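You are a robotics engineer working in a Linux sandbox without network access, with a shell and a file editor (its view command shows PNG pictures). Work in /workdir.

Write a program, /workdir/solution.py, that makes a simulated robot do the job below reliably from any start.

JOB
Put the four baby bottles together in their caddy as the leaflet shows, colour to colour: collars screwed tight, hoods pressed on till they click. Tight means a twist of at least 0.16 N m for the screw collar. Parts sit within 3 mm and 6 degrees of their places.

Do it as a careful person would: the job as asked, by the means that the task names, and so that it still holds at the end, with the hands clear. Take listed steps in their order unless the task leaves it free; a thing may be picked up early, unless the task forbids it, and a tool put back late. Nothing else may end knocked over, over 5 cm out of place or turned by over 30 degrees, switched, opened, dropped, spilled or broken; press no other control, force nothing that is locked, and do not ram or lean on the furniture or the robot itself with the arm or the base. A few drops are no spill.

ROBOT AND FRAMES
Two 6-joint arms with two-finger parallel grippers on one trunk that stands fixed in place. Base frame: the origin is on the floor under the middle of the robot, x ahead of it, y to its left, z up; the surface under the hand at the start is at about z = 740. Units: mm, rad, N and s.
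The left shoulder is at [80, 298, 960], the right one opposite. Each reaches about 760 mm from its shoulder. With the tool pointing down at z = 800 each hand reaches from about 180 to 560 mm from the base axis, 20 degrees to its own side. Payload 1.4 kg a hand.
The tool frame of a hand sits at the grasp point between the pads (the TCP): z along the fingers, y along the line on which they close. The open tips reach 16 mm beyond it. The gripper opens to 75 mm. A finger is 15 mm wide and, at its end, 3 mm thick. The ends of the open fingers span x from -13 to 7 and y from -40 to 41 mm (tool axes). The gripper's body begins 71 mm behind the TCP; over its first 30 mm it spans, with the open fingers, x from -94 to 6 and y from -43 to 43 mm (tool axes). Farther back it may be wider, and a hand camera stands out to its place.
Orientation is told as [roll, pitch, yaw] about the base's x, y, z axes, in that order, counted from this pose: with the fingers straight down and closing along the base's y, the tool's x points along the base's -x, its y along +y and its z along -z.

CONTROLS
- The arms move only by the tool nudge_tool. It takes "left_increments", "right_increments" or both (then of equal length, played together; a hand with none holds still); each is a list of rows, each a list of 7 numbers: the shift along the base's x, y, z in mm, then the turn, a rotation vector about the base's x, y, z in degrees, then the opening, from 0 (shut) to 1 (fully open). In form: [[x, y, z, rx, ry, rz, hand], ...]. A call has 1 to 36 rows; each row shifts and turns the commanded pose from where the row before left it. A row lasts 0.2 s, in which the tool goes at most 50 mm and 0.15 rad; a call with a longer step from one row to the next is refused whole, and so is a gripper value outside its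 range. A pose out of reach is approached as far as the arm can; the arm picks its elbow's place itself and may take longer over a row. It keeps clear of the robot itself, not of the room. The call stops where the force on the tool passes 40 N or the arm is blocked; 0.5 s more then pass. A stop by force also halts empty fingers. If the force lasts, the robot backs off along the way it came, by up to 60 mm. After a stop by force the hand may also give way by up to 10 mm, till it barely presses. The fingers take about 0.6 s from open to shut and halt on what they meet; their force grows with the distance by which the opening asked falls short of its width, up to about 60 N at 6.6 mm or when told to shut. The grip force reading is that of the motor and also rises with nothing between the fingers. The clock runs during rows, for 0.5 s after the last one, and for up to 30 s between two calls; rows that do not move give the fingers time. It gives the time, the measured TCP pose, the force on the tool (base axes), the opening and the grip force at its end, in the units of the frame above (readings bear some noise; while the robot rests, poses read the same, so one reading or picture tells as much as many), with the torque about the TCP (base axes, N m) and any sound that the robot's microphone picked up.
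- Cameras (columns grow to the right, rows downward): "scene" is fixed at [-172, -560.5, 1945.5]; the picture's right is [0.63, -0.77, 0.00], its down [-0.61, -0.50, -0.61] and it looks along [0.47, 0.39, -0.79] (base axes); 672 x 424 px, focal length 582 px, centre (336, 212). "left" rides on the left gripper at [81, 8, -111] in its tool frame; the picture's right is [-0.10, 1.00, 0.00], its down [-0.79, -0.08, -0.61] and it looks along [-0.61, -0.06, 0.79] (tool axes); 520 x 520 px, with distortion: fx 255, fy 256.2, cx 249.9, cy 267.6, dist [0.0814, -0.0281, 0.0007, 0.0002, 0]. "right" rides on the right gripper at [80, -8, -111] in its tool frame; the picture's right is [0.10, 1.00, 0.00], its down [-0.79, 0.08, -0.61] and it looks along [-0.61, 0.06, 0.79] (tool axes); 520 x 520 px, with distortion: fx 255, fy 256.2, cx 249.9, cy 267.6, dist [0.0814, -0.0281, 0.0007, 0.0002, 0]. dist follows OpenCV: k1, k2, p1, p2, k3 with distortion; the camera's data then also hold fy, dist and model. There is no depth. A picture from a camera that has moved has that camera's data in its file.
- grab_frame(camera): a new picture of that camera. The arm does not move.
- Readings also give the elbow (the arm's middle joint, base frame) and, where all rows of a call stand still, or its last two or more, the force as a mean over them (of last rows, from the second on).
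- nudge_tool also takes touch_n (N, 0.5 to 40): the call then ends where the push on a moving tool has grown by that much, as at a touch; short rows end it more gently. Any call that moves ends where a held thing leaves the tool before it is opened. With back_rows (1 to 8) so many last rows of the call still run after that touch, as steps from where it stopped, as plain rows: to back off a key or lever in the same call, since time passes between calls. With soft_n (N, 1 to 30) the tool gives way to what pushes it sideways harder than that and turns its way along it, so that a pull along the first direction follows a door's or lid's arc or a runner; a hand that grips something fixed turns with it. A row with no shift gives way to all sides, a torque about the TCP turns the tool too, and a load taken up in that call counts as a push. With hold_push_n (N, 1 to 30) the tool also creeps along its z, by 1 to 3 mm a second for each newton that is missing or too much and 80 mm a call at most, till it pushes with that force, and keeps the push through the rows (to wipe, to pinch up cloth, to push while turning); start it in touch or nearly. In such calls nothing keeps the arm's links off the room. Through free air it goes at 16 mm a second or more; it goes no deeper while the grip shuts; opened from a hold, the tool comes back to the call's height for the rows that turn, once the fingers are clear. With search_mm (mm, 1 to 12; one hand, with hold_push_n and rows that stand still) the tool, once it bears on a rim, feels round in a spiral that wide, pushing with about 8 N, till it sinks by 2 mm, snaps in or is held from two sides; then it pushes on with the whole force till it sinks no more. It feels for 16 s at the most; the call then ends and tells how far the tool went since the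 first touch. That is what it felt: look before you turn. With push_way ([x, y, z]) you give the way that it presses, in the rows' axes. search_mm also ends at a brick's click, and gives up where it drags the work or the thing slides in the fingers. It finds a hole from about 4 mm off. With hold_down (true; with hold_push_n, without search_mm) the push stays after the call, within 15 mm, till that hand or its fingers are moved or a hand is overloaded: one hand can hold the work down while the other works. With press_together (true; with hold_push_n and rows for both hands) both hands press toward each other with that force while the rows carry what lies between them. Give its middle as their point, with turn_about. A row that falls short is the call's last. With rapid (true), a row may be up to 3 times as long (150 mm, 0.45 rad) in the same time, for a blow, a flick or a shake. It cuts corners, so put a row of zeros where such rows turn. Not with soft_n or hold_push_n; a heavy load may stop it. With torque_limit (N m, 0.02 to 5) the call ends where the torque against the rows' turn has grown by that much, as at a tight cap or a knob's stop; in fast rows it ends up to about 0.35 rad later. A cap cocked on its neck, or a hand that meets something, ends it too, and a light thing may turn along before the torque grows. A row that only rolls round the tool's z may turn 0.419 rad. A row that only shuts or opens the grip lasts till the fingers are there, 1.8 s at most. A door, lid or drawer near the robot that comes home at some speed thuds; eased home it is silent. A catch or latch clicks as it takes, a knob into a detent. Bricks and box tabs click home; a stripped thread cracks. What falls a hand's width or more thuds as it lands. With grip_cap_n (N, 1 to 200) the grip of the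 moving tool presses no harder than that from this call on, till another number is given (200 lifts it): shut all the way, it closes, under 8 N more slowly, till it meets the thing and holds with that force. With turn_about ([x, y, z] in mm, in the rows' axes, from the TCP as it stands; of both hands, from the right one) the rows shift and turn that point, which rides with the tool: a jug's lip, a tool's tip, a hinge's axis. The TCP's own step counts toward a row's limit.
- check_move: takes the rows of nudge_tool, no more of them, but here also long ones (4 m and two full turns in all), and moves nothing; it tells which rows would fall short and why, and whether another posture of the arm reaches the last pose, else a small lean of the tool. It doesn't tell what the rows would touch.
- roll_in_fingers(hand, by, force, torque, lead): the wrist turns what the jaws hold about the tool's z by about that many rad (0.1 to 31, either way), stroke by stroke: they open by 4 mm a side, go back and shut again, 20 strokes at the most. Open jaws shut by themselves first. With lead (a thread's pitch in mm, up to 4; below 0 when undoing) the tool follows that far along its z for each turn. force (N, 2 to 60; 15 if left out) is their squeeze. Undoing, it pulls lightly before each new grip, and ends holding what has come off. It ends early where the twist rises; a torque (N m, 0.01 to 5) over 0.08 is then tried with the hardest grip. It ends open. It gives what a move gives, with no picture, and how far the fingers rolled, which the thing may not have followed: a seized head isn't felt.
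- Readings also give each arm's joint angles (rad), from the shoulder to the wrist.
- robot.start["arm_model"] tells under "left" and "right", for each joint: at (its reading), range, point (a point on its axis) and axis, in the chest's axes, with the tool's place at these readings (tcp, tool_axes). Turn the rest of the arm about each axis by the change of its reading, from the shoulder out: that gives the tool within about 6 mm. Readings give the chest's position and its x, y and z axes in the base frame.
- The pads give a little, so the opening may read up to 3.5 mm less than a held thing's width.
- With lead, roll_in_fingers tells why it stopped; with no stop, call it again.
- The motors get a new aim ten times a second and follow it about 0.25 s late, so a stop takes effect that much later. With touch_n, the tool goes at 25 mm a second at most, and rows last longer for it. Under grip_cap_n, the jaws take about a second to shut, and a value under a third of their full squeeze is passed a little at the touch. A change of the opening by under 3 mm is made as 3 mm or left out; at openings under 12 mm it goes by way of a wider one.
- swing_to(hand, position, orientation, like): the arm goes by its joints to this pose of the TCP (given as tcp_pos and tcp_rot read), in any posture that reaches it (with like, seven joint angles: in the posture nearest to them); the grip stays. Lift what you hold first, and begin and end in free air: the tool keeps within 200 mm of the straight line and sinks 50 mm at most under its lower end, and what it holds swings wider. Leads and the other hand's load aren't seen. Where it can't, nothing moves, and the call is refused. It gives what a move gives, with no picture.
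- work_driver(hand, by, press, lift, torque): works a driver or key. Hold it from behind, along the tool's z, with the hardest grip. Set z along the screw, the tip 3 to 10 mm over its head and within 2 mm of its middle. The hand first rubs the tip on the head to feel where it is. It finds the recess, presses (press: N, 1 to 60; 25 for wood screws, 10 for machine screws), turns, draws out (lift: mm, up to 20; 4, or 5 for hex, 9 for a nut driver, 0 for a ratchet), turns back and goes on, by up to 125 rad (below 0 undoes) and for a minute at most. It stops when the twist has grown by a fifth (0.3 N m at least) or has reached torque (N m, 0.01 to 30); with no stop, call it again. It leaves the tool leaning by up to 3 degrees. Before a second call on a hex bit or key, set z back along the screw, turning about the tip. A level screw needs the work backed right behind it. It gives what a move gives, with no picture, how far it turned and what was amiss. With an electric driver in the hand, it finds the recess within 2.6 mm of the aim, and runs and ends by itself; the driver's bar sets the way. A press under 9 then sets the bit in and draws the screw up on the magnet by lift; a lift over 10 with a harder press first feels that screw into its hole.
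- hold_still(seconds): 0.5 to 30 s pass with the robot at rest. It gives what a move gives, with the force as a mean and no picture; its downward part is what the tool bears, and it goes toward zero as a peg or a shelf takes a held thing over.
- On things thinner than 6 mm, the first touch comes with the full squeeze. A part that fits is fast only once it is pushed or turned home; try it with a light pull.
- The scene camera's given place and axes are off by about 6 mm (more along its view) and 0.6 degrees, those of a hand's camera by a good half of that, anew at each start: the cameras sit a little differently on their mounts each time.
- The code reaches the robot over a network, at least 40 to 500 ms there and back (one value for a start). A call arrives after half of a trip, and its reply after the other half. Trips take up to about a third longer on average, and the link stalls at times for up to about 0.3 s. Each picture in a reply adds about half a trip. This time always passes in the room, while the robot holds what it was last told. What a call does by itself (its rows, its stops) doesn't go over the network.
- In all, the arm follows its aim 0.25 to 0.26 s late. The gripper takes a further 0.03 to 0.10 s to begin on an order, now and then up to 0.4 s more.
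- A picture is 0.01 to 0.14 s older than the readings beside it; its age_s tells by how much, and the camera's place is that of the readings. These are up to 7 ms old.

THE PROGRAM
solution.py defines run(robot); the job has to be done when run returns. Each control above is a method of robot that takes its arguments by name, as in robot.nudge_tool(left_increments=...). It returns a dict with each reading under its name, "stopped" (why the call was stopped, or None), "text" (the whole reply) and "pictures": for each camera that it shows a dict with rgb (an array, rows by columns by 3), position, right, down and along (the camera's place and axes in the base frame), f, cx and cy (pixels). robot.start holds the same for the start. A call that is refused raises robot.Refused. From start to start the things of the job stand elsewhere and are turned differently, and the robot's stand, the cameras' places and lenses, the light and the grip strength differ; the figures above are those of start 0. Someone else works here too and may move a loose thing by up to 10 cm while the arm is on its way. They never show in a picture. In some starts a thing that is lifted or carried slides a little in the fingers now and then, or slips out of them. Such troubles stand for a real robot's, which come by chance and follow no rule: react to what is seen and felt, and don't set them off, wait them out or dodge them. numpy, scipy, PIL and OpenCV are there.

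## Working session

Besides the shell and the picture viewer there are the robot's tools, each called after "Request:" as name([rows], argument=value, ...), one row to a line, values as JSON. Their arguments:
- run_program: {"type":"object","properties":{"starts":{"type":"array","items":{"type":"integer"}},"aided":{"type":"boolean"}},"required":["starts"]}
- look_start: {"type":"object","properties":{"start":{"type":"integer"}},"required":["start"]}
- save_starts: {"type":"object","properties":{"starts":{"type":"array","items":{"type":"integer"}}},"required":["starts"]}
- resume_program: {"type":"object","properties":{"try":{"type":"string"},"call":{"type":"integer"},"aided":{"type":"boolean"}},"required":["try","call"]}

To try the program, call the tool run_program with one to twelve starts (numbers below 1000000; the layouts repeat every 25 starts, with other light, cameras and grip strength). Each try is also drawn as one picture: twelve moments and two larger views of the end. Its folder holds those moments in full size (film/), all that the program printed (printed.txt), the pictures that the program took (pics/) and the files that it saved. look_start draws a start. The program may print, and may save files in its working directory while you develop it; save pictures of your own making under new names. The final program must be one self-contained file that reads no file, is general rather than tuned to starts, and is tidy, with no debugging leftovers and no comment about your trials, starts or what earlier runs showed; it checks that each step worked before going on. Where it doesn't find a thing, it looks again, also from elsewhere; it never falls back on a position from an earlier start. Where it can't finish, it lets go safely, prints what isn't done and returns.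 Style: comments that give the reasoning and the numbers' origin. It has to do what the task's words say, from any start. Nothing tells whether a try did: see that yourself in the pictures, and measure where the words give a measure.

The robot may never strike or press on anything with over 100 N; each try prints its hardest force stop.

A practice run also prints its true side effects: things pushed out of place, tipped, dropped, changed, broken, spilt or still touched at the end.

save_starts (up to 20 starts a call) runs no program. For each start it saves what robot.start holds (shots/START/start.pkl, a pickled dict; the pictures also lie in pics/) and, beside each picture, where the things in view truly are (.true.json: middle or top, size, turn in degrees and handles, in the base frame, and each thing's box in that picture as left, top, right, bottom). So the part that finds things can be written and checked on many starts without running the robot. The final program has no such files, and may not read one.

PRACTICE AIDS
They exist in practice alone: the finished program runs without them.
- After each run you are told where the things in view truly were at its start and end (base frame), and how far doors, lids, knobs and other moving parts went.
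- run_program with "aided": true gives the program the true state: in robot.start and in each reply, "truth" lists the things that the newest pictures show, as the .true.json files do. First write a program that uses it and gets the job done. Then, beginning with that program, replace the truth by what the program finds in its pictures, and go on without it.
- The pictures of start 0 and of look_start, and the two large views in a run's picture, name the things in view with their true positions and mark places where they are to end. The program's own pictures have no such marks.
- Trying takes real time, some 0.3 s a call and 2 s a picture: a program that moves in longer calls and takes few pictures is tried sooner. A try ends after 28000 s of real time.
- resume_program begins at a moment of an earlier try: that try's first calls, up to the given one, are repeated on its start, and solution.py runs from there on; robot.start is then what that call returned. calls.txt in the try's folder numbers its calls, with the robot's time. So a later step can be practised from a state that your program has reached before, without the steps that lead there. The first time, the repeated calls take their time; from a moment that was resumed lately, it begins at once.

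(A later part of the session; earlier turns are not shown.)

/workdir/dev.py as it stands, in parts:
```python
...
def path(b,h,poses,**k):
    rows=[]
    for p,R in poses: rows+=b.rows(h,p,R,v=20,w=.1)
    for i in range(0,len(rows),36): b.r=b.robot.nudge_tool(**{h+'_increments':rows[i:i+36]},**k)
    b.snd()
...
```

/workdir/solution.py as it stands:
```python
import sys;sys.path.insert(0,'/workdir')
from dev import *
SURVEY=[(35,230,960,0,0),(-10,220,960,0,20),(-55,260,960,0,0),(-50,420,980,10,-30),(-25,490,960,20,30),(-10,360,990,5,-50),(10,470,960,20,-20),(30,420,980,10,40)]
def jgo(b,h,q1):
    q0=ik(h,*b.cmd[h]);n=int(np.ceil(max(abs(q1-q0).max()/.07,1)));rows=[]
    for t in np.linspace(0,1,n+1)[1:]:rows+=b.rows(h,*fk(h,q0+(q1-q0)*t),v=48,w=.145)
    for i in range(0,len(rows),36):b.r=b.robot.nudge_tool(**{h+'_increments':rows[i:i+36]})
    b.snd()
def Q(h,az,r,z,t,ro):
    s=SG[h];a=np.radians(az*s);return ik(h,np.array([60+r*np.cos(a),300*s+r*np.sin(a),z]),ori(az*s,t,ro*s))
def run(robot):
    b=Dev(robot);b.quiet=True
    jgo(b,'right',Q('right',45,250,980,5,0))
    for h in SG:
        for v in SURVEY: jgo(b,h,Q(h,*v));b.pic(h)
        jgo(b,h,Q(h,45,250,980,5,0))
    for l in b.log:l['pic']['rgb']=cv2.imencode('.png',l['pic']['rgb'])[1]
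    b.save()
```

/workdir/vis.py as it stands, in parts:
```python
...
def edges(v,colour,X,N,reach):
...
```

View /workdir/tmp/a.png

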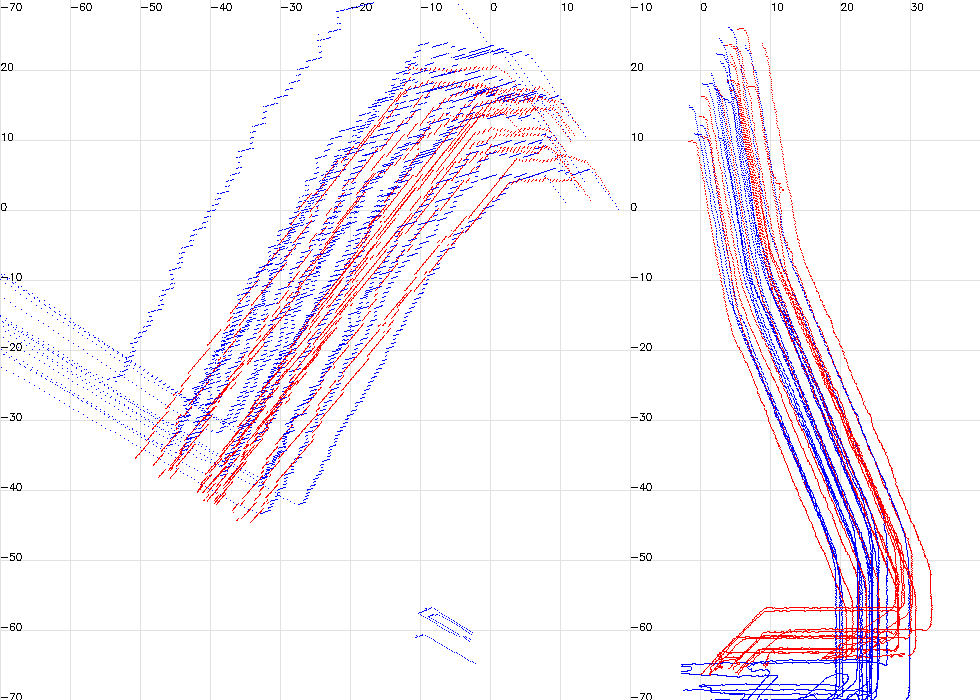

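```bash
mkdir -p /workdir/src && cd /workdir
cat > src/1_base.py <<'E'
"""Put four baby bottles together in their caddy, in the leaflet's order.

The leaflet's steps are: bottles into the cups of their colour, then vents, teats,
collars (screwed tight) and hoods (pressed till they click).

The arms' readings are off by millimetres and degrees, so everything is found with the
hand cameras.  Every part is a solid of revolution whose outline is fitted in each
picture, and one Kalman filter learns from these fits both where the parts are and how
the readings err.  A planner picks the arm and the grip for each part and sets a part
down on the way where no single grip serves both ends.

Units: mm, rad, N, N m.  A pose is a 4 x 4 matrix.
"""
import cv2
import numpy as np
from scipy import ndimage
from scipy.optimize import least_squares, linear_sum_assignment
from scipy.spatial.transform import Rotation

# --------------------------------------------------------------------------- the things

TABLE = 740.0
UP = np.array([0.0, 0.0, 1.0])
COLOURS = ("teal", "pink", "yellow", "purple")      # in the order of the caddy's cups

# Hue (degrees) from, to; saturation from, to; least value.  The bands hold after a white
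# balance on the grey gripper.  The wooden top lies at hue 20 to 31, just under the teats.
BANDS = {"teal": (160, 194, .35, 1, .10), "pink": (325, 357, .22, .7, .2),
         "yellow": (41, 60, .56, 1, .15), "purple": (250, 295, .25, 1, .12),
         "blue": (200, 226, .33, 1, .15), "tan": (32.5, 42, .33, .62, .3)}

# Outlines as (radius, height over the part's lower end), measured in calibrated pictures.
# "bottle" is the coloured sleeve and "clear" the see-through rest, which only hides things.
PROFILES = {kind: np.array([(0, points[0][1]), *points, (0, points[-1][1])], float) for kind, points in {
    "cup": [(31.9, 6.8), (32.4, 31.7)],
    "bottle": [(24.4, 0), (27.1, 2.8), (27.3, 52)],
    "clear": [(26.3, 52), (26.3, 77), (21.5, 85), (21.5, 100)],
    "vent": [(2.5, 0), (4.6, 3.6), (4.8, 68.5), (15, 70.3), (17.6, 76), (20.3, 76.1), (20.5, 78.3),
             (12.8, 78.3), (11.2, 87.5)],
    "teat": [(20.1, 0), (20.7, 1.5), (16, 3), (16.9, 10.1), (14.8, 17.2), (10.6, 21.6), (6.6, 26),
             (5.9, 30.1), (6.4, 34.5), (4.7, 38.3), (1.9, 39.5)],
    "collar": [(27.4, 0), (27.3, 9.5), (24.6, 12), (24, 17.3)],
    "hood": [(27.4, 0), (27.5, 10.2), (26.2, 22), (24, 35.7), (18.8, 47.4)]}.items()}
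# Circles inside an outline where the colour ends: the two rims of a hole, the sleeve's top.
RIMS = {"cup": [(29.3, 29.9), (28.8, 6.9)], "collar": [(17.2, 17.8), (17.2, 16.5)], "bottle": [(26.4, 52)]}
RADIUS = {kind: profile[:, 0].max() for kind, profile in PROFILES.items()}
HEIGHT = {kind: profile[-1, 1] for kind, profile in PROFILES.items()}
HEIGHT["bottle"] = HEIGHT["clear"]

# How a part can lie about: its axis' angle from the vertical (degrees), and the height of
# its lower end over the table.  A vent lies on its flange and tip, or hangs in the rack.
RESTS = {"cup": [(0, 0)], "bottle": [(0, 0)], "vent": [(78, 3.5), (0, 9.5)], "teat": [(0, 0)],
         "collar": [(0, 0)], "hood": [(0, 0)]}
KINDS = {"blue": ("vent",), "tan": ("teat",), **{c: ("cup", "bottle", "collar", "hood") for c in COLOURS}}
WORK_AREA = np.array([(190.0, -680.0), (900.0, 680.0)])     # as far as any hand can get


# --------------------------------------------------------------------------- geometry

def unit(v):
    return v / np.maximum(np.linalg.norm(v, axis=-1, keepdims=True), 1e-12)


def norm(v):
    return np.linalg.norm(v, axis=-1)


def cross(a, b):
    """np.cross without its overhead, which would rule the time of the outline fits."""
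    return a[..., [1, 2, 0]] * b[..., [2, 0, 1]] - a[..., [2, 0, 1]] * b[..., [1, 2, 0]]


def turn(vector):
    return Rotation.from_rotvec(vector).as_matrix()


def turn_of(matrix):
    return Rotation.from_matrix(matrix).as_rotvec()


def about(axis, angle):
    """Rotation matrices about x, y or z (axis 0, 1, 2) for one angle or an array of them."""
    i, j = (axis + 1) % 3, (axis + 2) % 3
    matrix = np.zeros(np.shape(angle) + (3, 3))
    matrix[..., axis, axis] = 1
    matrix[..., i, i] = matrix[..., j, j] = np.cos(angle)
    matrix[..., j, i] = np.sin(angle)
    matrix[..., i, j] = -np.sin(angle)
    return matrix


def swing(a, b):
    """The least rotation vector that takes direction a to direction b."""
    normal = cross(a, b)
    return unit(normal) * np.arctan2(norm(normal), a @ b)


def pose(rotation, position):
    result = np.zeros(np.broadcast_shapes(np.shape(rotation)[:-2], np.shape(position)[:-1]) + (4, 4))
    result[..., :3, :3], result[..., :3, 3], result[..., 3, 3] = rotation, position, 1
    return result


def shifted(poses, shift):
    return pose(poses[..., :3, :3], poses[..., :3, 3] + shift)


def along(position, axis):
    """A pose at this position whose z is the axis."""
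    x = unit(cross(np.array([0.0, 1, 0] if abs(axis[1]) < .9 else [1.0, 0, 0]), axis))
    return pose(np.c_[x, cross(axis, x), axis], position)


def apply(poses, points):
    return points @ np.swapaxes(poses[..., :3, :3], -1, -2) + poses[..., None, :3, 3]


inverse = np.linalg.inv

# --------------------------------------------------------------------------- kinematics

# Lengths and ranges are those of robot.start["arm_model"]; its third joint is fixed.
SIDE = {"left": 1, "right": -1}
SHOULDER = {side: np.array([60.0, 300.0 * sign, 960.0]) for side, sign in SIDE.items()}
UPPER_ARM, FOREARM, STRAIGHT = 264.0, np.hypot(245, 60), np.arctan2(60, 245)
WRIST = np.array([44.0, 0.0, 166.3])                # from the wrist's centre to the TCP, tool axes
LOW = np.array([-2.583, -1.536, STRAIGHT, -1.536, .035, -2.059])
HIGH = np.array([3.019, 2.059, 3.054, 1.536, 3.107, 2.059])
DOWN = np.diag([-1.0, 1.0, -1.0])                   # the tool with its fingers straight down


def chain(side, q):
    """The tool's pose for joint angles q, with each joint's axis and a point on it."""
    sign, place = SIDE[side], SHOULDER[side]
    axes, points = [-sign * UP], [place]
    rotation = about(2, -sign * q[0])
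    for link, angle in (((20, 0, 0), q[1]), ((0, 0, 264), q[2] - np.pi / 2), ((245, 0, 60), q[3] - np.pi / 2)):
        place = place + rotation @ link
        axes.append(rotation[:, 1])
        points.append(place)
        rotation = rotation @ about(1, angle)
    place = place + rotation @ (0, 0, -74)
    rotation = rotation @ about(0, sign * (q[4] - np.pi / 2))
    axes += [sign * rotation[:, 0], sign * rotation[:, 2]]
    rotation = rotation @ about(2, sign * q[5]) @ DOWN
    return pose(rotation, place + rotation @ WRIST), np.array(axes), np.array(points + [place, place])


def solve_chain(side, poses):
    """Joint angles for one tool pose or many (elbow up); nan where the arm is too short."""
    sign = SIDE[side]
    wrist = poses[..., :3, 3] - poses[..., :3, :3] @ WRIST - SHOULDER[side]
    heading = np.arctan2(wrist[..., 1], wrist[..., 0])
    m = about(2, -heading) @ poses[..., :3, :3] @ DOWN
    pitch = np.arctan2(m[..., 0, 2], m[..., 2, 2])
    out, up = norm(wrist[..., :2]) - 20 + 74 * np.sin(pitch), wrist[..., 2] + 74 * np.cos(pitch)
    span = np.hypot(out, up)
    with np.errstate(invalid="ignore"):
        q1 = np.arctan2(out, up) - np.arccos((UPPER_ARM ** 2 + span ** 2 - FOREARM ** 2) / (2 * UPPER_ARM * span))
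        q2 = np.pi + STRAIGHT - np.arccos((UPPER_ARM ** 2 + FOREARM ** 2 - span ** 2) / (2 * UPPER_ARM * FOREARM))
    return np.stack([-sign * heading, q1, q2, pitch - q1 - q2 + np.pi,
                     np.pi / 2 - sign * np.arcsin(np.clip(m[..., 1, 2], -1, 1)),
                     sign * np.arctan2(m[..., 1, 0], m[..., 1, 1])], -1)


def levers(side, q, point=None):
    """The Jacobian: how a point riding on the tool (mm) and the tool (rad) move with each joint."""
    tool, axes, points = chain(side, q)
    return np.vstack([cross(axes, (tool[:3, 3] if point is None else point) - points).T, axes.T])

E
cat > src/2_vision.py <<'E'

# --------------------------------------------------------------------------- pictures

# The hand cameras as the task gives them: place, and the picture's right and viewing way.
MOUNT = {side: pose(np.c_[right, cross(way, right), way], (80.5, 7.7 * sign, -110.5))
         for side, sign in SIDE.items()
         for right, way in [(unit(np.array([-.098 * sign, .9952, 0])), unit(np.array([-.609, -.06 * sign, .791])))]}
ROWS = 348                                          # under this row the gripper fills the picture
# A finger's outline as its camera sees it: x, depth behind the gripping face, z (tool axes).
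FINGER = np.array([(-37, 0, -35), (-4.5, 0, 16), (5, 0, 16), (5, 2, 16), (5, 7, -9), (5, 24, -50), (5, 25, -66)], float)


def finger_outline(sign, width):
    return FINGER * (1, sign, 1) + (0, sign * width / 2, 0)


def sample(image, pixels):
    pixels = pixels.astype(np.float32)
    return cv2.remap(image, pixels[..., 0], pixels[..., 1], cv2.INTER_LINEAR, borderMode=cv2.BORDER_REPLICATE)


def grow(mask, pixels):
    return cv2.dilate(mask, cv2.getStructuringElement(cv2.MORPH_ELLIPSE, (2 * pixels + 1,) * 2))


def fill(canvas, pixels, value=1):
    """Paint the convex hull of these picture points, to a sixteenth of a pixel."""
    hull = cv2.convexHull(np.rint(np.clip(pixels, -2000, 2000) * 16).astype(np.int32))
    cv2.fillConvexPoly(canvas, hull, value, shift=4)


class View:
    """A hand camera's picture with its lens and colour masks.  Points are in the camera's axes."""

    def __init__(self, picture):
        image = picture["rgb"].astype(np.float32)
        grey = image[425:515, 170:340].reshape(-1, 3).mean(0)       # the gripper's housing
        self.image = np.ascontiguousarray(image[:ROWS] * (grey.mean() / grey), np.float32)
        hsv = cv2.cvtColor(cv2.GaussianBlur(self.image, (0, 0), .7) / 255, cv2.COLOR_RGB2HSV)
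        hue, saturation, value = cv2.split(hsv)
        self.masks, self.soft = {}, {}
        for colour, (h0, h1, s0, s1, v0) in BANDS.items():
            mask = (hue > h0) & (hue < h1) & (saturation > s0) & (saturation <= s1) & (value > v0)
            self.masks[colour] = cv2.morphologyEx(mask.astype(np.uint8), cv2.MORPH_OPEN, np.ones((3, 3), np.uint8))
            self.soft[colour] = cv2.GaussianBlur(self.masks[colour].astype(np.float32), (0, 0), .8)
        self.pale = ((saturation < .22) & (value > .2)).astype(np.uint8)
        self.wood = ((hue > 12) & (hue < 34) & (saturation > .25) & (value > .1)).astype(np.uint8)
        self.focal = np.array([picture["f"], picture["fy"]], float)
        self.centre = np.array([picture["cx"], picture["cy"]], float)
        self.dist = np.array(picture["dist"], float)
        self.hidden = self.blank()

    def blank(self):
        return np.zeros(self.image.shape[:2], np.uint8)

    def project(self, points):
        flat = points[..., :2] / np.maximum(points[..., 2:], 1.0)
        x, y = flat[..., 0], flat[..., 1]
        r2 = np.minimum(x * x + y * y, 2.6)         # the lens formula folds back beyond the corners
        k1, k2, p1, p2 = self.dist[:4]
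        gain = 1 + k1 * r2 + k2 * r2 * r2
        return np.stack([x * gain + 2 * p1 * x * y + p2 * (r2 + 2 * x * x),
                         y * gain + 2 * p2 * x * y + p1 * (r2 + 2 * y * y)], -1) * self.focal + self.centre

    def rays(self, pixels):
        pixels = np.asarray(pixels, float)
        rays = np.concatenate([(pixels - self.centre) / self.focal, np.ones(pixels.shape[:-1] + (1,))], -1)
        for _ in range(4):
            rays[..., :2] += (pixels - self.project(rays)) / self.focal
        return rays

    def hide_fingers(self, mount, width):
        self.hidden = self.blank()
        for sign in (-1, 1):
            corners = finger_outline(sign, width)
            pixels = self.project(apply(inverse(mount), np.vstack([corners, corners[0] + (0, 0, -40)])))
            fill(self.hidden, pixels[[0, 1, 2, 3, 4]])
            fill(self.hidden, pixels[[0, 4, 5, 6, 7]])
        self.hidden = grow(self.hidden, 3)

    def shows(self, pixels):
        """Which picture points lie inside the picture and beside the fingers."""
        x, y = pixels[..., 0], pixels[..., 1]
        rows, columns = self.hidden.shape
        inside = (x > 3) & (y > 3) & (x < columns - 4) & (y < rows - 4)
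        return inside & (self.hidden[(y * inside + .5).astype(int), (x * inside + .5).astype(int)] == 0)


def find_mount(side, views, width):
    """Where the camera truly sits on its hand, from the fingers' edges.

    The fingers stand still in the pictures while the room moves, so the mean picture shows
    them sharp and dark against an even ground.
    """
    view = views[0]
    red = cv2.GaussianBlur(np.mean([v.image[..., 0] for v in views], 0), (0, 0), .8)
    points, ways, signs = [], [], []
    for sign in (-1, 1):
        corners = finger_outline(sign, width)
        for a, b, count in zip(corners, corners[1:], (14, 5, 3, 8, 10)):
            points.append(a + np.linspace(.15, .85, count)[:, None] * (b - a))
            ways.append(np.tile(unit(b - a), (count, 1)))
            signs += [sign] * count
    points, ways, signs = np.vstack(points), np.vstack(ways), np.array(signs)[:, None]

    def mount(x):
        return pose(turn(x[3:]) @ MOUNT[side][:3, :3], MOUNT[side][:3, 3] + x[:3])

    def seen(x, points=points):
        return view.project(apply(inverse(mount(x)), points))

    spread = np.array([3, 3, 3, .006, .006, .006])   # the task's figures for a hand camera
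    x = np.zeros(6)
    for reach in (16, 10, 5, 3, 2):
        pixels = seen(x)
        outward = unit(seen(x, points + ways) - pixels)[:, ::-1] * (1, -1) * signs
        steps = np.arange(-reach, reach + .1, .25)
        rise = np.maximum(np.diff(sample(red, pixels[:, None] + steps[:, None] * outward[:, None]), axis=1), 0) ** 4
        middles = steps[:-1] + .125
        rise *= abs(middles - middles[rise.argmax(1), None]) < 1.6
        edge = pixels + outward * (rise @ middles / (rise.sum(1) + 1e-9))[:, None]
        x = least_squares(lambda x: np.r_[((seen(x) - edge) * outward).sum(1) / (.12 * reach + .2), x / spread],
                          x, loss="soft_l1", x_scale=spread).x
    return mount(x)


# --------------------------------------------------------------------------- outlines

class Solid:
    """One part at a pose in the camera's axes."""

    def __init__(self, kind, colour, position, axis, lowest=-np.inf):
        self.kind, self.colour, self.profile = kind, colour, PROFILES[kind]
        self.lowest = lowest                        # under this height something hides the part
        self.pose = along(position, axis)
        self.eye = -position @ self.pose[:3, :3]    # the camera in the part's own axes
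        bottom, top = self.profile[[0, -1], 1]
        self.middle = position + axis * (bottom + top) / 2
        self.size = np.hypot(RADIUS[kind], (top - bottom) / 2)

    def meets(self, rays, until=np.inf):
        """Which rays from the camera enter the solid before `until` times their length."""
        return self.meets_own(rays @ self.pose[:3, :3], until)

    def meets_own(self, rays, until=np.inf):
        # Along a ray, (distance from the axis)^2 - (a cone's radius)^2 is a parabola in t.
        lower, upper = self.profile[:-1], self.profile[1:]
        rising = upper[:, 1] - lower[:, 1] > 1e-6
        (r0, z0), (r1, z1), eye = lower[rising].T, upper[rising].T, self.eye
        vz = np.where(abs(rays[:, 2:]) < 1e-6, 1e-6, rays[:, 2:])
        t0, t1 = (z0 - eye[2]) / vz, (z1 - eye[2]) / vz
        first, last = np.maximum(np.minimum(t0, t1), 0), np.minimum(np.maximum(t0, t1), until)
        slope = (r1 - r0) / (z1 - z0)
        radius, growth = r0 + slope * (eye[2] - z0), slope * vz
        a = (rays[:, :2] ** 2).sum(1)[:, None] - growth ** 2
        b = (rays[:, :2] @ eye[:2])[:, None] - radius * growth
        c = eye[:2] @ eye[:2] - radius ** 2
        vertex = np.clip(-b / np.where(abs(a) < 1e-9, 1e-9, a), first, last)
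        least = np.minimum.reduce([(a * t + 2 * b) * t + c for t in (first, last, vertex)])
        return ((least < 0) & (first <= last)).any(1)

    def outline(self, step):
        """Points, about `step` apart, where the part's colour ends, and the outward normals there."""
        eye, profile = self.eye, self.profile
        off_axis, towards = np.hypot(eye[0], eye[1]), np.arctan2(eye[1], eye[0])

        def ring(radius, height, angles, tangent=None):
            c, s = np.cos(angles), np.sin(angles)
            points = np.stack([radius * c, radius * s, height + 0 * c], 1)
            way = np.stack([-s, c, 0 * c] if tangent is None else [tangent[0] * c, tangent[0] * s, tangent[1] + 0 * c], 1)
            normals = unit(cross(way, points - eye))
            return points, normals * np.sign(normals[:, 0] * c + normals[:, 1] * s)[:, None]

        def circle(radius, height):
            count = max(8, int(2 * np.pi * radius / step))
            return ring(radius, height, towards + (np.arange(count) + .5) * 2 * np.pi / count)

        pieces = [circle(*corner) for corner in profile[1:-1]]
        for (radius, height), (dr, dz) in zip(profile[1:-2], np.diff(profile[1:-1], axis=0)):
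            grazing = (radius * dz + (eye[2] - height) * dr) / (off_axis * dz + 1e-9)
            if abs(grazing) < 1:                    # the two lines along which the view grazes a cone
                count = max(1, int(np.hypot(dr, dz) / step))
                share = np.tile((np.arange(count) + .5) / count, 2)
                angles = towards + np.repeat([-1, 1], count) * np.arccos(grazing)
                pieces.append(ring(radius + share * dr, height + share * dz, angles, (dr, dz)))
        points, normals = (np.vstack(piece) for piece in zip(*pieces))
        keep = ~self.meets_own(points + .12 * normals - eye)
        pieces = [(points[keep], normals[keep])]
        rims = RIMS.get(self.kind, [])
        for radius, height in rims:
            points, normals = circle(radius, height)
            keep = np.full(len(points), eye[2] > height + 10)
            if len(rims) == 1:                      # the far half of the sleeve's top is behind the clear part
                keep = points[:, :2] @ eye[:2] > 1.15 * radius ** 2
                normals = -normals * np.sign(normals[:, 2:])
            for other_radius, other_height in rims:
                if other_height != height:          # of a hole, only what is seen through both rims
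                    through = eye + (points - eye) * (other_height - eye[2]) / (height - eye[2])
                    keep &= norm(through[:, :2]) < other_radius
            pieces.append((points[keep], -normals[keep]))
        points, normals = (np.vstack(piece) for piece in zip(*pieces))
        keep = points[:, 2] > self.lowest
        return apply(self.pose, points[keep]), normals[keep] @ self.pose[:3, :3].T

    def circles(self, view, circles):
        radius, height = np.array(circles).T[..., None]
        angles = np.linspace(0, 2 * np.pi, 28, endpoint=False)
        points = np.stack([radius * np.cos(angles), radius * np.sin(angles), height + 0 * angles], -1)
        return view.project(apply(self.pose, points))

    def paint(self, view, canvas, value=1):
        rings = self.circles(view, self.profile[1:-1])
        for a, b, (_, top) in zip(rings, rings[1:], self.profile[2:]):
            if top > self.lowest:
                fill(canvas, np.vstack([a, b]), value)

    def template(self, view):
        """The pixels that show the part's colour when nothing else is in the way."""
        canvas = view.blank()
        self.paint(view, canvas)
        if self.kind == "bottle" and self.eye[2] > 0:
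            Solid("clear", None, self.pose[:3, 3], self.pose[:3, 2]).paint(view, canvas, 0)
        elif self.kind in RIMS and self.eye[2] > HEIGHT[self.kind]:
            upper, lower = view.blank(), view.blank()
            for hole, ring in zip((upper, lower), self.circles(view, RIMS[self.kind])):
                fill(hole, ring)
            canvas &= 1 - (upper & lower)
        return canvas & (1 - view.hidden)


def solids_of(layers, position, axis, lowest=-np.inf):
    """The solids of a part or a stack, given as layers of (kind, colour, height)."""
    layers = layers + [("clear", None, height) for kind, _, height in layers if kind == "bottle"]
    return [Solid(kind, colour, position + height * axis, axis, lowest) for kind, colour, height in layers]


def open_outline(view, solid, others):
    """The outline of a solid without what is hidden or stands before its own colour."""
    distance = norm(solid.middle)
    points, normals = solid.outline(max(1.5, 2.5 * distance / view.focal[0]))
    keep = view.shows(view.project(points)) & (points[:, 2] > 20)
    points, normals = points[keep], normals[keep]
    pixel = distance / view.focal[0]
    for other in others:
        apart = norm(unit(other.middle) - unit(solid.middle))
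        if other is solid or not len(points) or apart > solid.size / distance + other.size / norm(other.middle):
            continue
        # 3 mm short of the point, so that a part does not hide what it touches.
        behind = other.meets(points + 1.5 * pixel * normals, np.inf if other.colour == solid.colour else 1 - 3 / distance)
        if other.kind == "clear" and solid.kind == "bottle" and norm(other.pose[:3, 3] - solid.pose[:3, 3]) < 1:
            behind &= (points - solid.pose[:3, 3]) @ solid.pose[:3, 2] > 51.9
            behind &= (points - other.middle) @ unit(other.middle - (other.middle @ other.pose[:3, 2]) * other.pose[:3, 2]) > -8
        else:
            behind |= other.meets(points - 1.5 * pixel * normals, 1 - 3 / distance)
        points, normals = points[~behind], normals[~behind]
    return points, normals


def find_edges(view, colour, points, normals, reach):
    """How far (pixels) outside each outline point the colour ends; nan where it does not."""
    pixels = view.project(points)
    ways = view.project(points + .2 * normals) - pixels
    scale, ways = norm(ways) / .2, unit(ways)
    steps = np.arange(-reach, reach + .1, .5)
    inside = sample(view.soft[colour], pixels[:, None] + steps[:, None] * ways[:, None]) >= .5
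    leaves = inside[:, :-1] & ~inside[:, 1:]
    offset = steps[np.where(leaves, abs(steps[:-1] + .25), np.inf).argmin(1)] + .25
    # The mask's border depends on the band; the steepest change of colour does not.
    near = np.arange(-2.5, 2.6, .5)
    for _ in range(2):
        line = sample(view.image, pixels[:, None] + (offset[:, None] + near)[..., None] * ways[:, None])
        contrast = line[:, -1] - line[:, 0]
        slope = np.maximum((np.diff(line, axis=1) * contrast[:, None]).sum(2), 0) ** 2
        offset = offset + np.clip(slope @ (near[:-1] + .25) / (slope.sum(1) + 1e-9), -1.5, 1.5)
    found = leaves.any(1) & (norm(contrast) > 14) & view.shows(pixels + offset[:, None] * ways)
    return np.where(found, offset, np.nan), scale


class Sighting:
    """A fitted outline: the pose in the camera's axes and what it tells, as rows @ change = values.

    The change is a shift and a turn of the part; rows and values have unit noise.
    """

    def __init__(self, position, axis, rows, values, support, count):
        self.position, self.axis, self.rows, self.values = position, axis, rows, values
        self.support, self.count = support, count

    def misfit(self, position, axis):
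        return self.values - self.rows @ np.r_[position - self.position, swing(self.axis, axis)]


def sight(view, layers, position, axis, others, covariance, reach, lowest=-np.inf):
    """Fit a part's outline to the picture from a guess with this covariance; None if it is not there."""
    start, stiffness = (position, axis), inverse(covariance)
    reaches = [r for r in (12, 9, 6, 4, 3) if r <= reach] + [2.5, 2]
    for step, reach in enumerate(reaches):
        if step % 2 == 0:                           # between these steps the points ride with the part
            solids = solids_of(layers, position, axis, lowest)
            outlines = [(s.colour, *open_outline(view, s, others + solids)) for s in solids if s.colour]
            outlines = [outline for outline in outlines if len(outline[1])]
            if sum(len(points) for _, points, _ in outlines) < 14:
                return None
        offsets, scale = np.hstack([find_edges(view, *outline, reach) for outline in outlines])
        found = np.isfinite(offsets)
        if found.sum() < 12:
            return None
        points, normals = (np.vstack(column)[found] for column in list(zip(*outlines))[1:])
        offsets, scale = offsets[found], scale[found]
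        # The seventh unknown widens the whole outline: blur does that, and it would pass for nearness.
        rows = np.c_[np.c_[normals, cross(points - position, normals)] * scale[:, None], np.ones(len(scale))]
        prior = np.zeros((7, 7))
        prior[:6, :6], prior[6, 6] = stiffness, 1 / np.hypot(.2, .1 * np.median(scale)) ** 2
        drift = np.r_[position - start[0], swing(start[1], axis), 0]
        change = np.zeros(7)
        for _ in range(3):
            # Neighbouring points err alike: an outline counts as 30 points of 0.4 px at the most.
            weights = min(1, 30 / len(rows)) / .4 ** 2 / (1 + ((offsets - rows @ change) / (reach / 3.5)) ** 2)
            information, pull = rows.T @ (rows * weights[:, None]), rows.T @ (weights * offsets)
            change = np.linalg.solve(information + prior, pull - prior @ drift)
        fitted, rotation = (position, axis), turn(change[3:6])
        outlines = [(c, (p - position) @ rotation.T + position + change[:3], n @ rotation.T) for c, p, n in outlines]
        position, axis = position + change[:3], rotation @ axis
    good = abs(offsets - rows @ change) < 1.1
    ways = normals[good]
    if good.sum() < max(12, .5 * len(found)) or np.linalg.eigvalsh(ways.T @ ways)[1] < 1.5:
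        return None
    share = information[:6, 6] / (information[6, 6] + prior[6, 6])
    strengths, directions = np.linalg.eigh(information[:6, :6] - np.outer(share, information[6, :6]))
    strengths, directions = np.sqrt(np.maximum(strengths[1:], 1e-9)), directions[:, 1:].T  # the spin is not seen
    return Sighting(*fitted, directions * strengths[:, None], directions @ (pull[:6] - share * pull[6]) / strengths,
                    good.sum() / len(found), good.sum())

E
cat > build.py <<'E'
import glob
open('/workdir/main.py','w').write(''.join(open(f).read() for f in sorted(glob.glob('/workdir/src/*.py'))).rstrip('\n')+'\n')
E
python3 build.py && cat > tmp/fing3.py <<'E'
import sys,glob,pickle;sys.path.insert(0,'/workdir')
import main as M
from main import *
np.set_printoptions(precision=2,suppress=True,linewidth=170)
S=[]
for d in sorted(glob.glob('runs/025_start*')+glob.glob('runs/007_start*')):
  L=pickle.load(open(d+'/log.pkl','rb'))
  for h in SIDE:
    E=[l for l in L if l['cam']==h][::1 if '025' in d else 6]
    S.append((d,h,[View(dict(l['pic'],rgb=cv2.imdecode(l['pic']['rgb'],1) if l['pic']['rgb'].ndim<3 else l['pic']['rgb'])) for l in E]))
X=[];ims=[]
for d,h,V in S:
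    m=find_mount(h,V,75.);x=np.r_[m[:3,3]-MOUNT[h][:3,3],np.degrees(turn_of(m[:3,:3]@MOUNT[h][:3,:3].T))];X.append(x);print(d[5:],h[0],x)
    im=cv2.resize(np.clip(np.mean([v.image for v in V],0)*1.7,0,255).astype(np.uint8)[220:348,90:430,::-1],None,fx=4,fy=4,interpolation=cv2.INTER_CUBIC)
    for s in(-1,1):cv2.polylines(im,[((V[0].project(apply(inverse(m),finger_outline(s,75)))-[90,220]+.5)*4).astype(np.int32)],False,(0,255,0))
    ims.append(im)
X=np.array(X);print(X.mean(0),X.std(0));cv2.imwrite('tmp/a.png',np.vstack([ims[6],ims[15]]))
E
python3 tmp/fing3.py
```

```text
007_start0 l [ 4.6   0.37 -3.45  0.51 -0.38 -0.26]
007_start0 r [-1.39 -0.81  1.1   0.02 -0.43  0.05]
007_start12 l [ 3.05 -0.38  0.69  0.07 -0.27 -0.07]
007_start12 r [ 1.58 -3.34 -2.28 -0.31 -0.13  0.23]
007_start21 l [ 1.82  1.13 -1.29  0.04 -0.49 -0.04]
007_start21 r [ 0.48 -2.22  4.21 -0.3  -0.28  0.39]
025_start0 l [ 4.56  0.54 -3.4   0.54 -0.38 -0.21]
025_start0 r [-1.28 -0.83  1.07  0.04 -0.48  0.04]
025_start1 l [ 5.86  1.78 -0.96 -0.17 -0.51  0.08]
025_start1 r [-0.84 -0.25  2.23 -0.11 -0.47  0.17]
025_start10 l [-2.67 -0.   -1.52  0.04 -0.75 -0.12]
025_start10 r [-4.51  1.37  2.    0.03 -0.49  0.06]
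025_start12 l [ 3.02 -0.38  0.68  0.07 -0.27 -0.08]
025_start12 r [ 2.47 -1.89 -2.25 -0.08 -0.55  0.75]
025_start2 l [-0.3   1.01  0.06  0.37 -0.62 -0.31]
025_start2 r [-4.51 -2.18  0.84 -0.   -0.78  0.14]
025_start22 l [-1.91  1.26  2.81 -0.06 -0.65 -0.13]
025_start22 r [ 0.1   0.03 -0.72 -0.09 -0.64  0.09]
025_start24 l [ 1.12 -0.04 -0.9   0.37 -0.33 -0.22]
025_start24 r [-2.22 -0.39 -3.26 -0.44 -0.08  0.51]
025_start5 l [-0.72  0.79 -2.71  0.2  -0.53 -0.22]
025_start5 r [-0.16 -1.6  -3.84 -0.52 -0.16  0.42]
[ 0.37 -0.27 -0.5   0.01 -0.44  0.06] [2.75 1.3  2.19 0.27 0.19 0.27]
```

View /workdir/tmp/a.png

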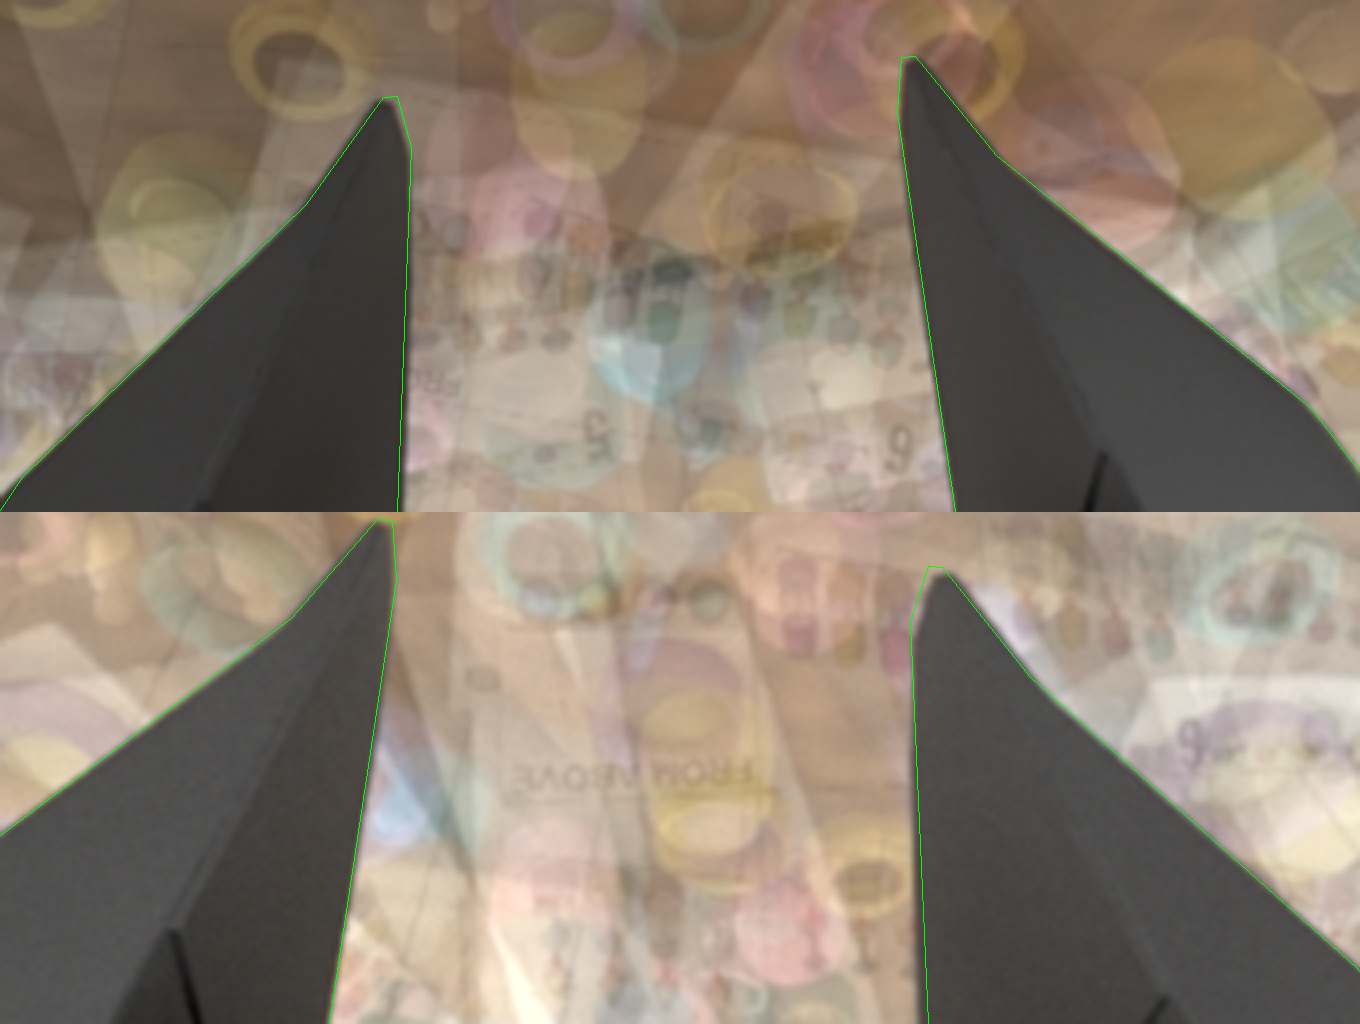

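```bash
cd /workdir && cat > tmp/fing4.py <<'E'
exec(open('tmp/fing3.py').read().split('X=[]')[0])
F0=M.FINGER.copy()
idx=[(0,0),(1,0),(2,0),(3,1),(4,1),(4,2),(5,1),(5,2)]
def model(p):
    F=F0.copy()
    for (i,j),v in zip(idx,p):F[i,j]+=v
    F[3,0]=F[2,0];F[6,1]=F[5,1]+1;return F
def pts(F):
    P=[];W=[];SG=[]
    for s in(-1,1):
        c=F*(1,s,1)+(0,s*37.5,0)
        for a,b,n in zip(c,c[1:],(14,5,3,8,10)):P.append(a+np.linspace(.15,.85,n)[:,None]*(b-a));W.append(np.tile(unit(b-a),(n,1)));SG+=[s]*n
    return np.vstack(P),np.vstack(W),np.array(SG)[:,None]
p=np.zeros(len(idx))
for it in range(3):
    M.FINGER=model(p);D=[];X0=[]
    for d,h,V in S:
        m=find_mount(h,V,75.);v=V[0];red=cv2.GaussianBlur(np.mean([w.image[...,0] for w in V],0),(0,0),.8);P,W,sg=pts(M.FINGER)
        px=v.project(apply(inverse(m),P));o=unit(v.project(apply(inverse(m),P+W))-px)[:,::-1]*(1,-1)*sg
        st=np.arange(-2.5,2.6,.25);r=np.maximum(np.diff(sample(red,px[:,None]+st[:,None]*o[:,None]),axis=1),0)**4;mi=st[:-1]+.125;r*=abs(mi-mi[r.argmax(1),None])<1.6
        D.append((h,v,px+o*(r@mi/r.sum(1))[:,None],o));X0.append(np.r_[m[:3,3]-MOUNT[h][:3,3],turn_of(m[:3,:3]@MOUNT[h][:3,:3].T)])
    sp=np.array([3,3,3,.006,.006,.006])
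    def res(z):
        P=pts(model(z[:len(idx)]))[0];out=[z[:len(idx)]/4]
        for (h,v,e,o),x in zip(D,z[len(idx):].reshape(-1,6)):
            m=pose(turn(x[3:])@MOUNT[h][:3,:3],MOUNT[h][:3,3]+x[:3]);out+=[((v.project(apply(inverse(m),P))-e)*o).sum(1)/.4,x/sp]
        return np.concatenate(out)
    s=least_squares(res,np.r_[p,np.ravel(X0)],loss='soft_l1',max_nfev=12,x_scale='jac');p=s.x[:len(idx)];X=s.x[len(idx):].reshape(-1,6)
    print(model(p).tolist().__repr__()[:0],model(p).round(1).tolist(),np.median(abs(s.fun))*.4,X.mean(0)*[1,1,1,57,57,57],X.std(0)*[1,1,1,57,57,57])
M.FINGER=model(p)
for d,h,V in S:
    if d.endswith(('t0','t12')):m=find_mount(h,V,75.);print(d,h[0],(inverse(m)@[0,0,8,1])[:3],m[:3,3]-MOUNT[h][:3,3], apply(inverse(m),np.array([[0,0,16.]]))@MOUNT[h][:3,:3].T+MOUNT[h][:3,3])
E
python3 tmp/fing4.py
```

```text
 [[-44.6, 0.0, -35.0], [-10.1, 0.0, 16.0], [2.6, 0.0, 16.0], [2.6, 2.9, 16.0], [5.0, 6.3, -14.1], [5.0, 19.0, -44.1], [5.0, 20.0, -66.0]] 0.09670319991657117 [-3.34 -0.32  1.15  0.01 -0.03  0.03] [2.65 1.04 2.29 0.24 0.22 0.22]
 [[-45.4, 0.0, -35.0], [-11.4, 0.0, 16.0], [2.1, 0.0, 16.0], [2.1, 2.8, 16.0], [5.0, 5.8, -14.6], [5.0, 20.2, -49.0], [5.0, 21.2, -66.0]] 0.10002679917717323 [-4.15 -0.38  1.2   0.    0.02  0.01] [2.63 1.02 2.29 0.25 0.22 0.22]
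 [[-45.4, 0.0, -35.0], [-11.5, 0.0, 16.0], [2.1, 0.0, 16.0], [2.1, 2.7, 16.0], [5.0, 5.8, -14.5], [5.0, 21.2, -51.3], [5.0, 22.2, -66.0]] 0.10057019526218794 [-4.15 -0.39  1.23  0.    0.03  0.  ] [2.64 1.06 2.29 0.24 0.22 0.22]
runs/007_start0 l [  0.66  -9.57 144.76] [ 0.04 -0.64 -1.97] [[-0.19  0.43 17.86]]
runs/007_start0 r [  1.39 -11.16 137.32] [-5.9  -0.86  2.98] [[ 5.8   1.09 12.94]]
runs/007_start12 l [  0.51  -7.88 140.46] [-1.61 -0.82  2.23] [[ 1.08  0.36 13.41]]
runs/007_start12 r [  3.   -10.28 142.34] [-2.89 -2.51 -0.86] [[ 2.17  3.04 16.37]]
runs/025_start0 l [  0.62  -9.62 144.76] [ 0.04 -0.38 -1.95] [[-0.15  0.4  17.88]]
runs/025_start0 r [  1.41 -11.18 137.43] [-5.88 -0.83  2.85] [[ 5.74  1.12 13.04]]
runs/025_start12 l [  0.52  -7.89 140.44] [-1.62 -0.75  2.25] [[ 1.11  0.37 13.41]]
runs/025_start12 r [  2.96 -10.31 142.37] [-2.84 -2.37 -0.88] [[ 2.16  3.   16.42]]
```

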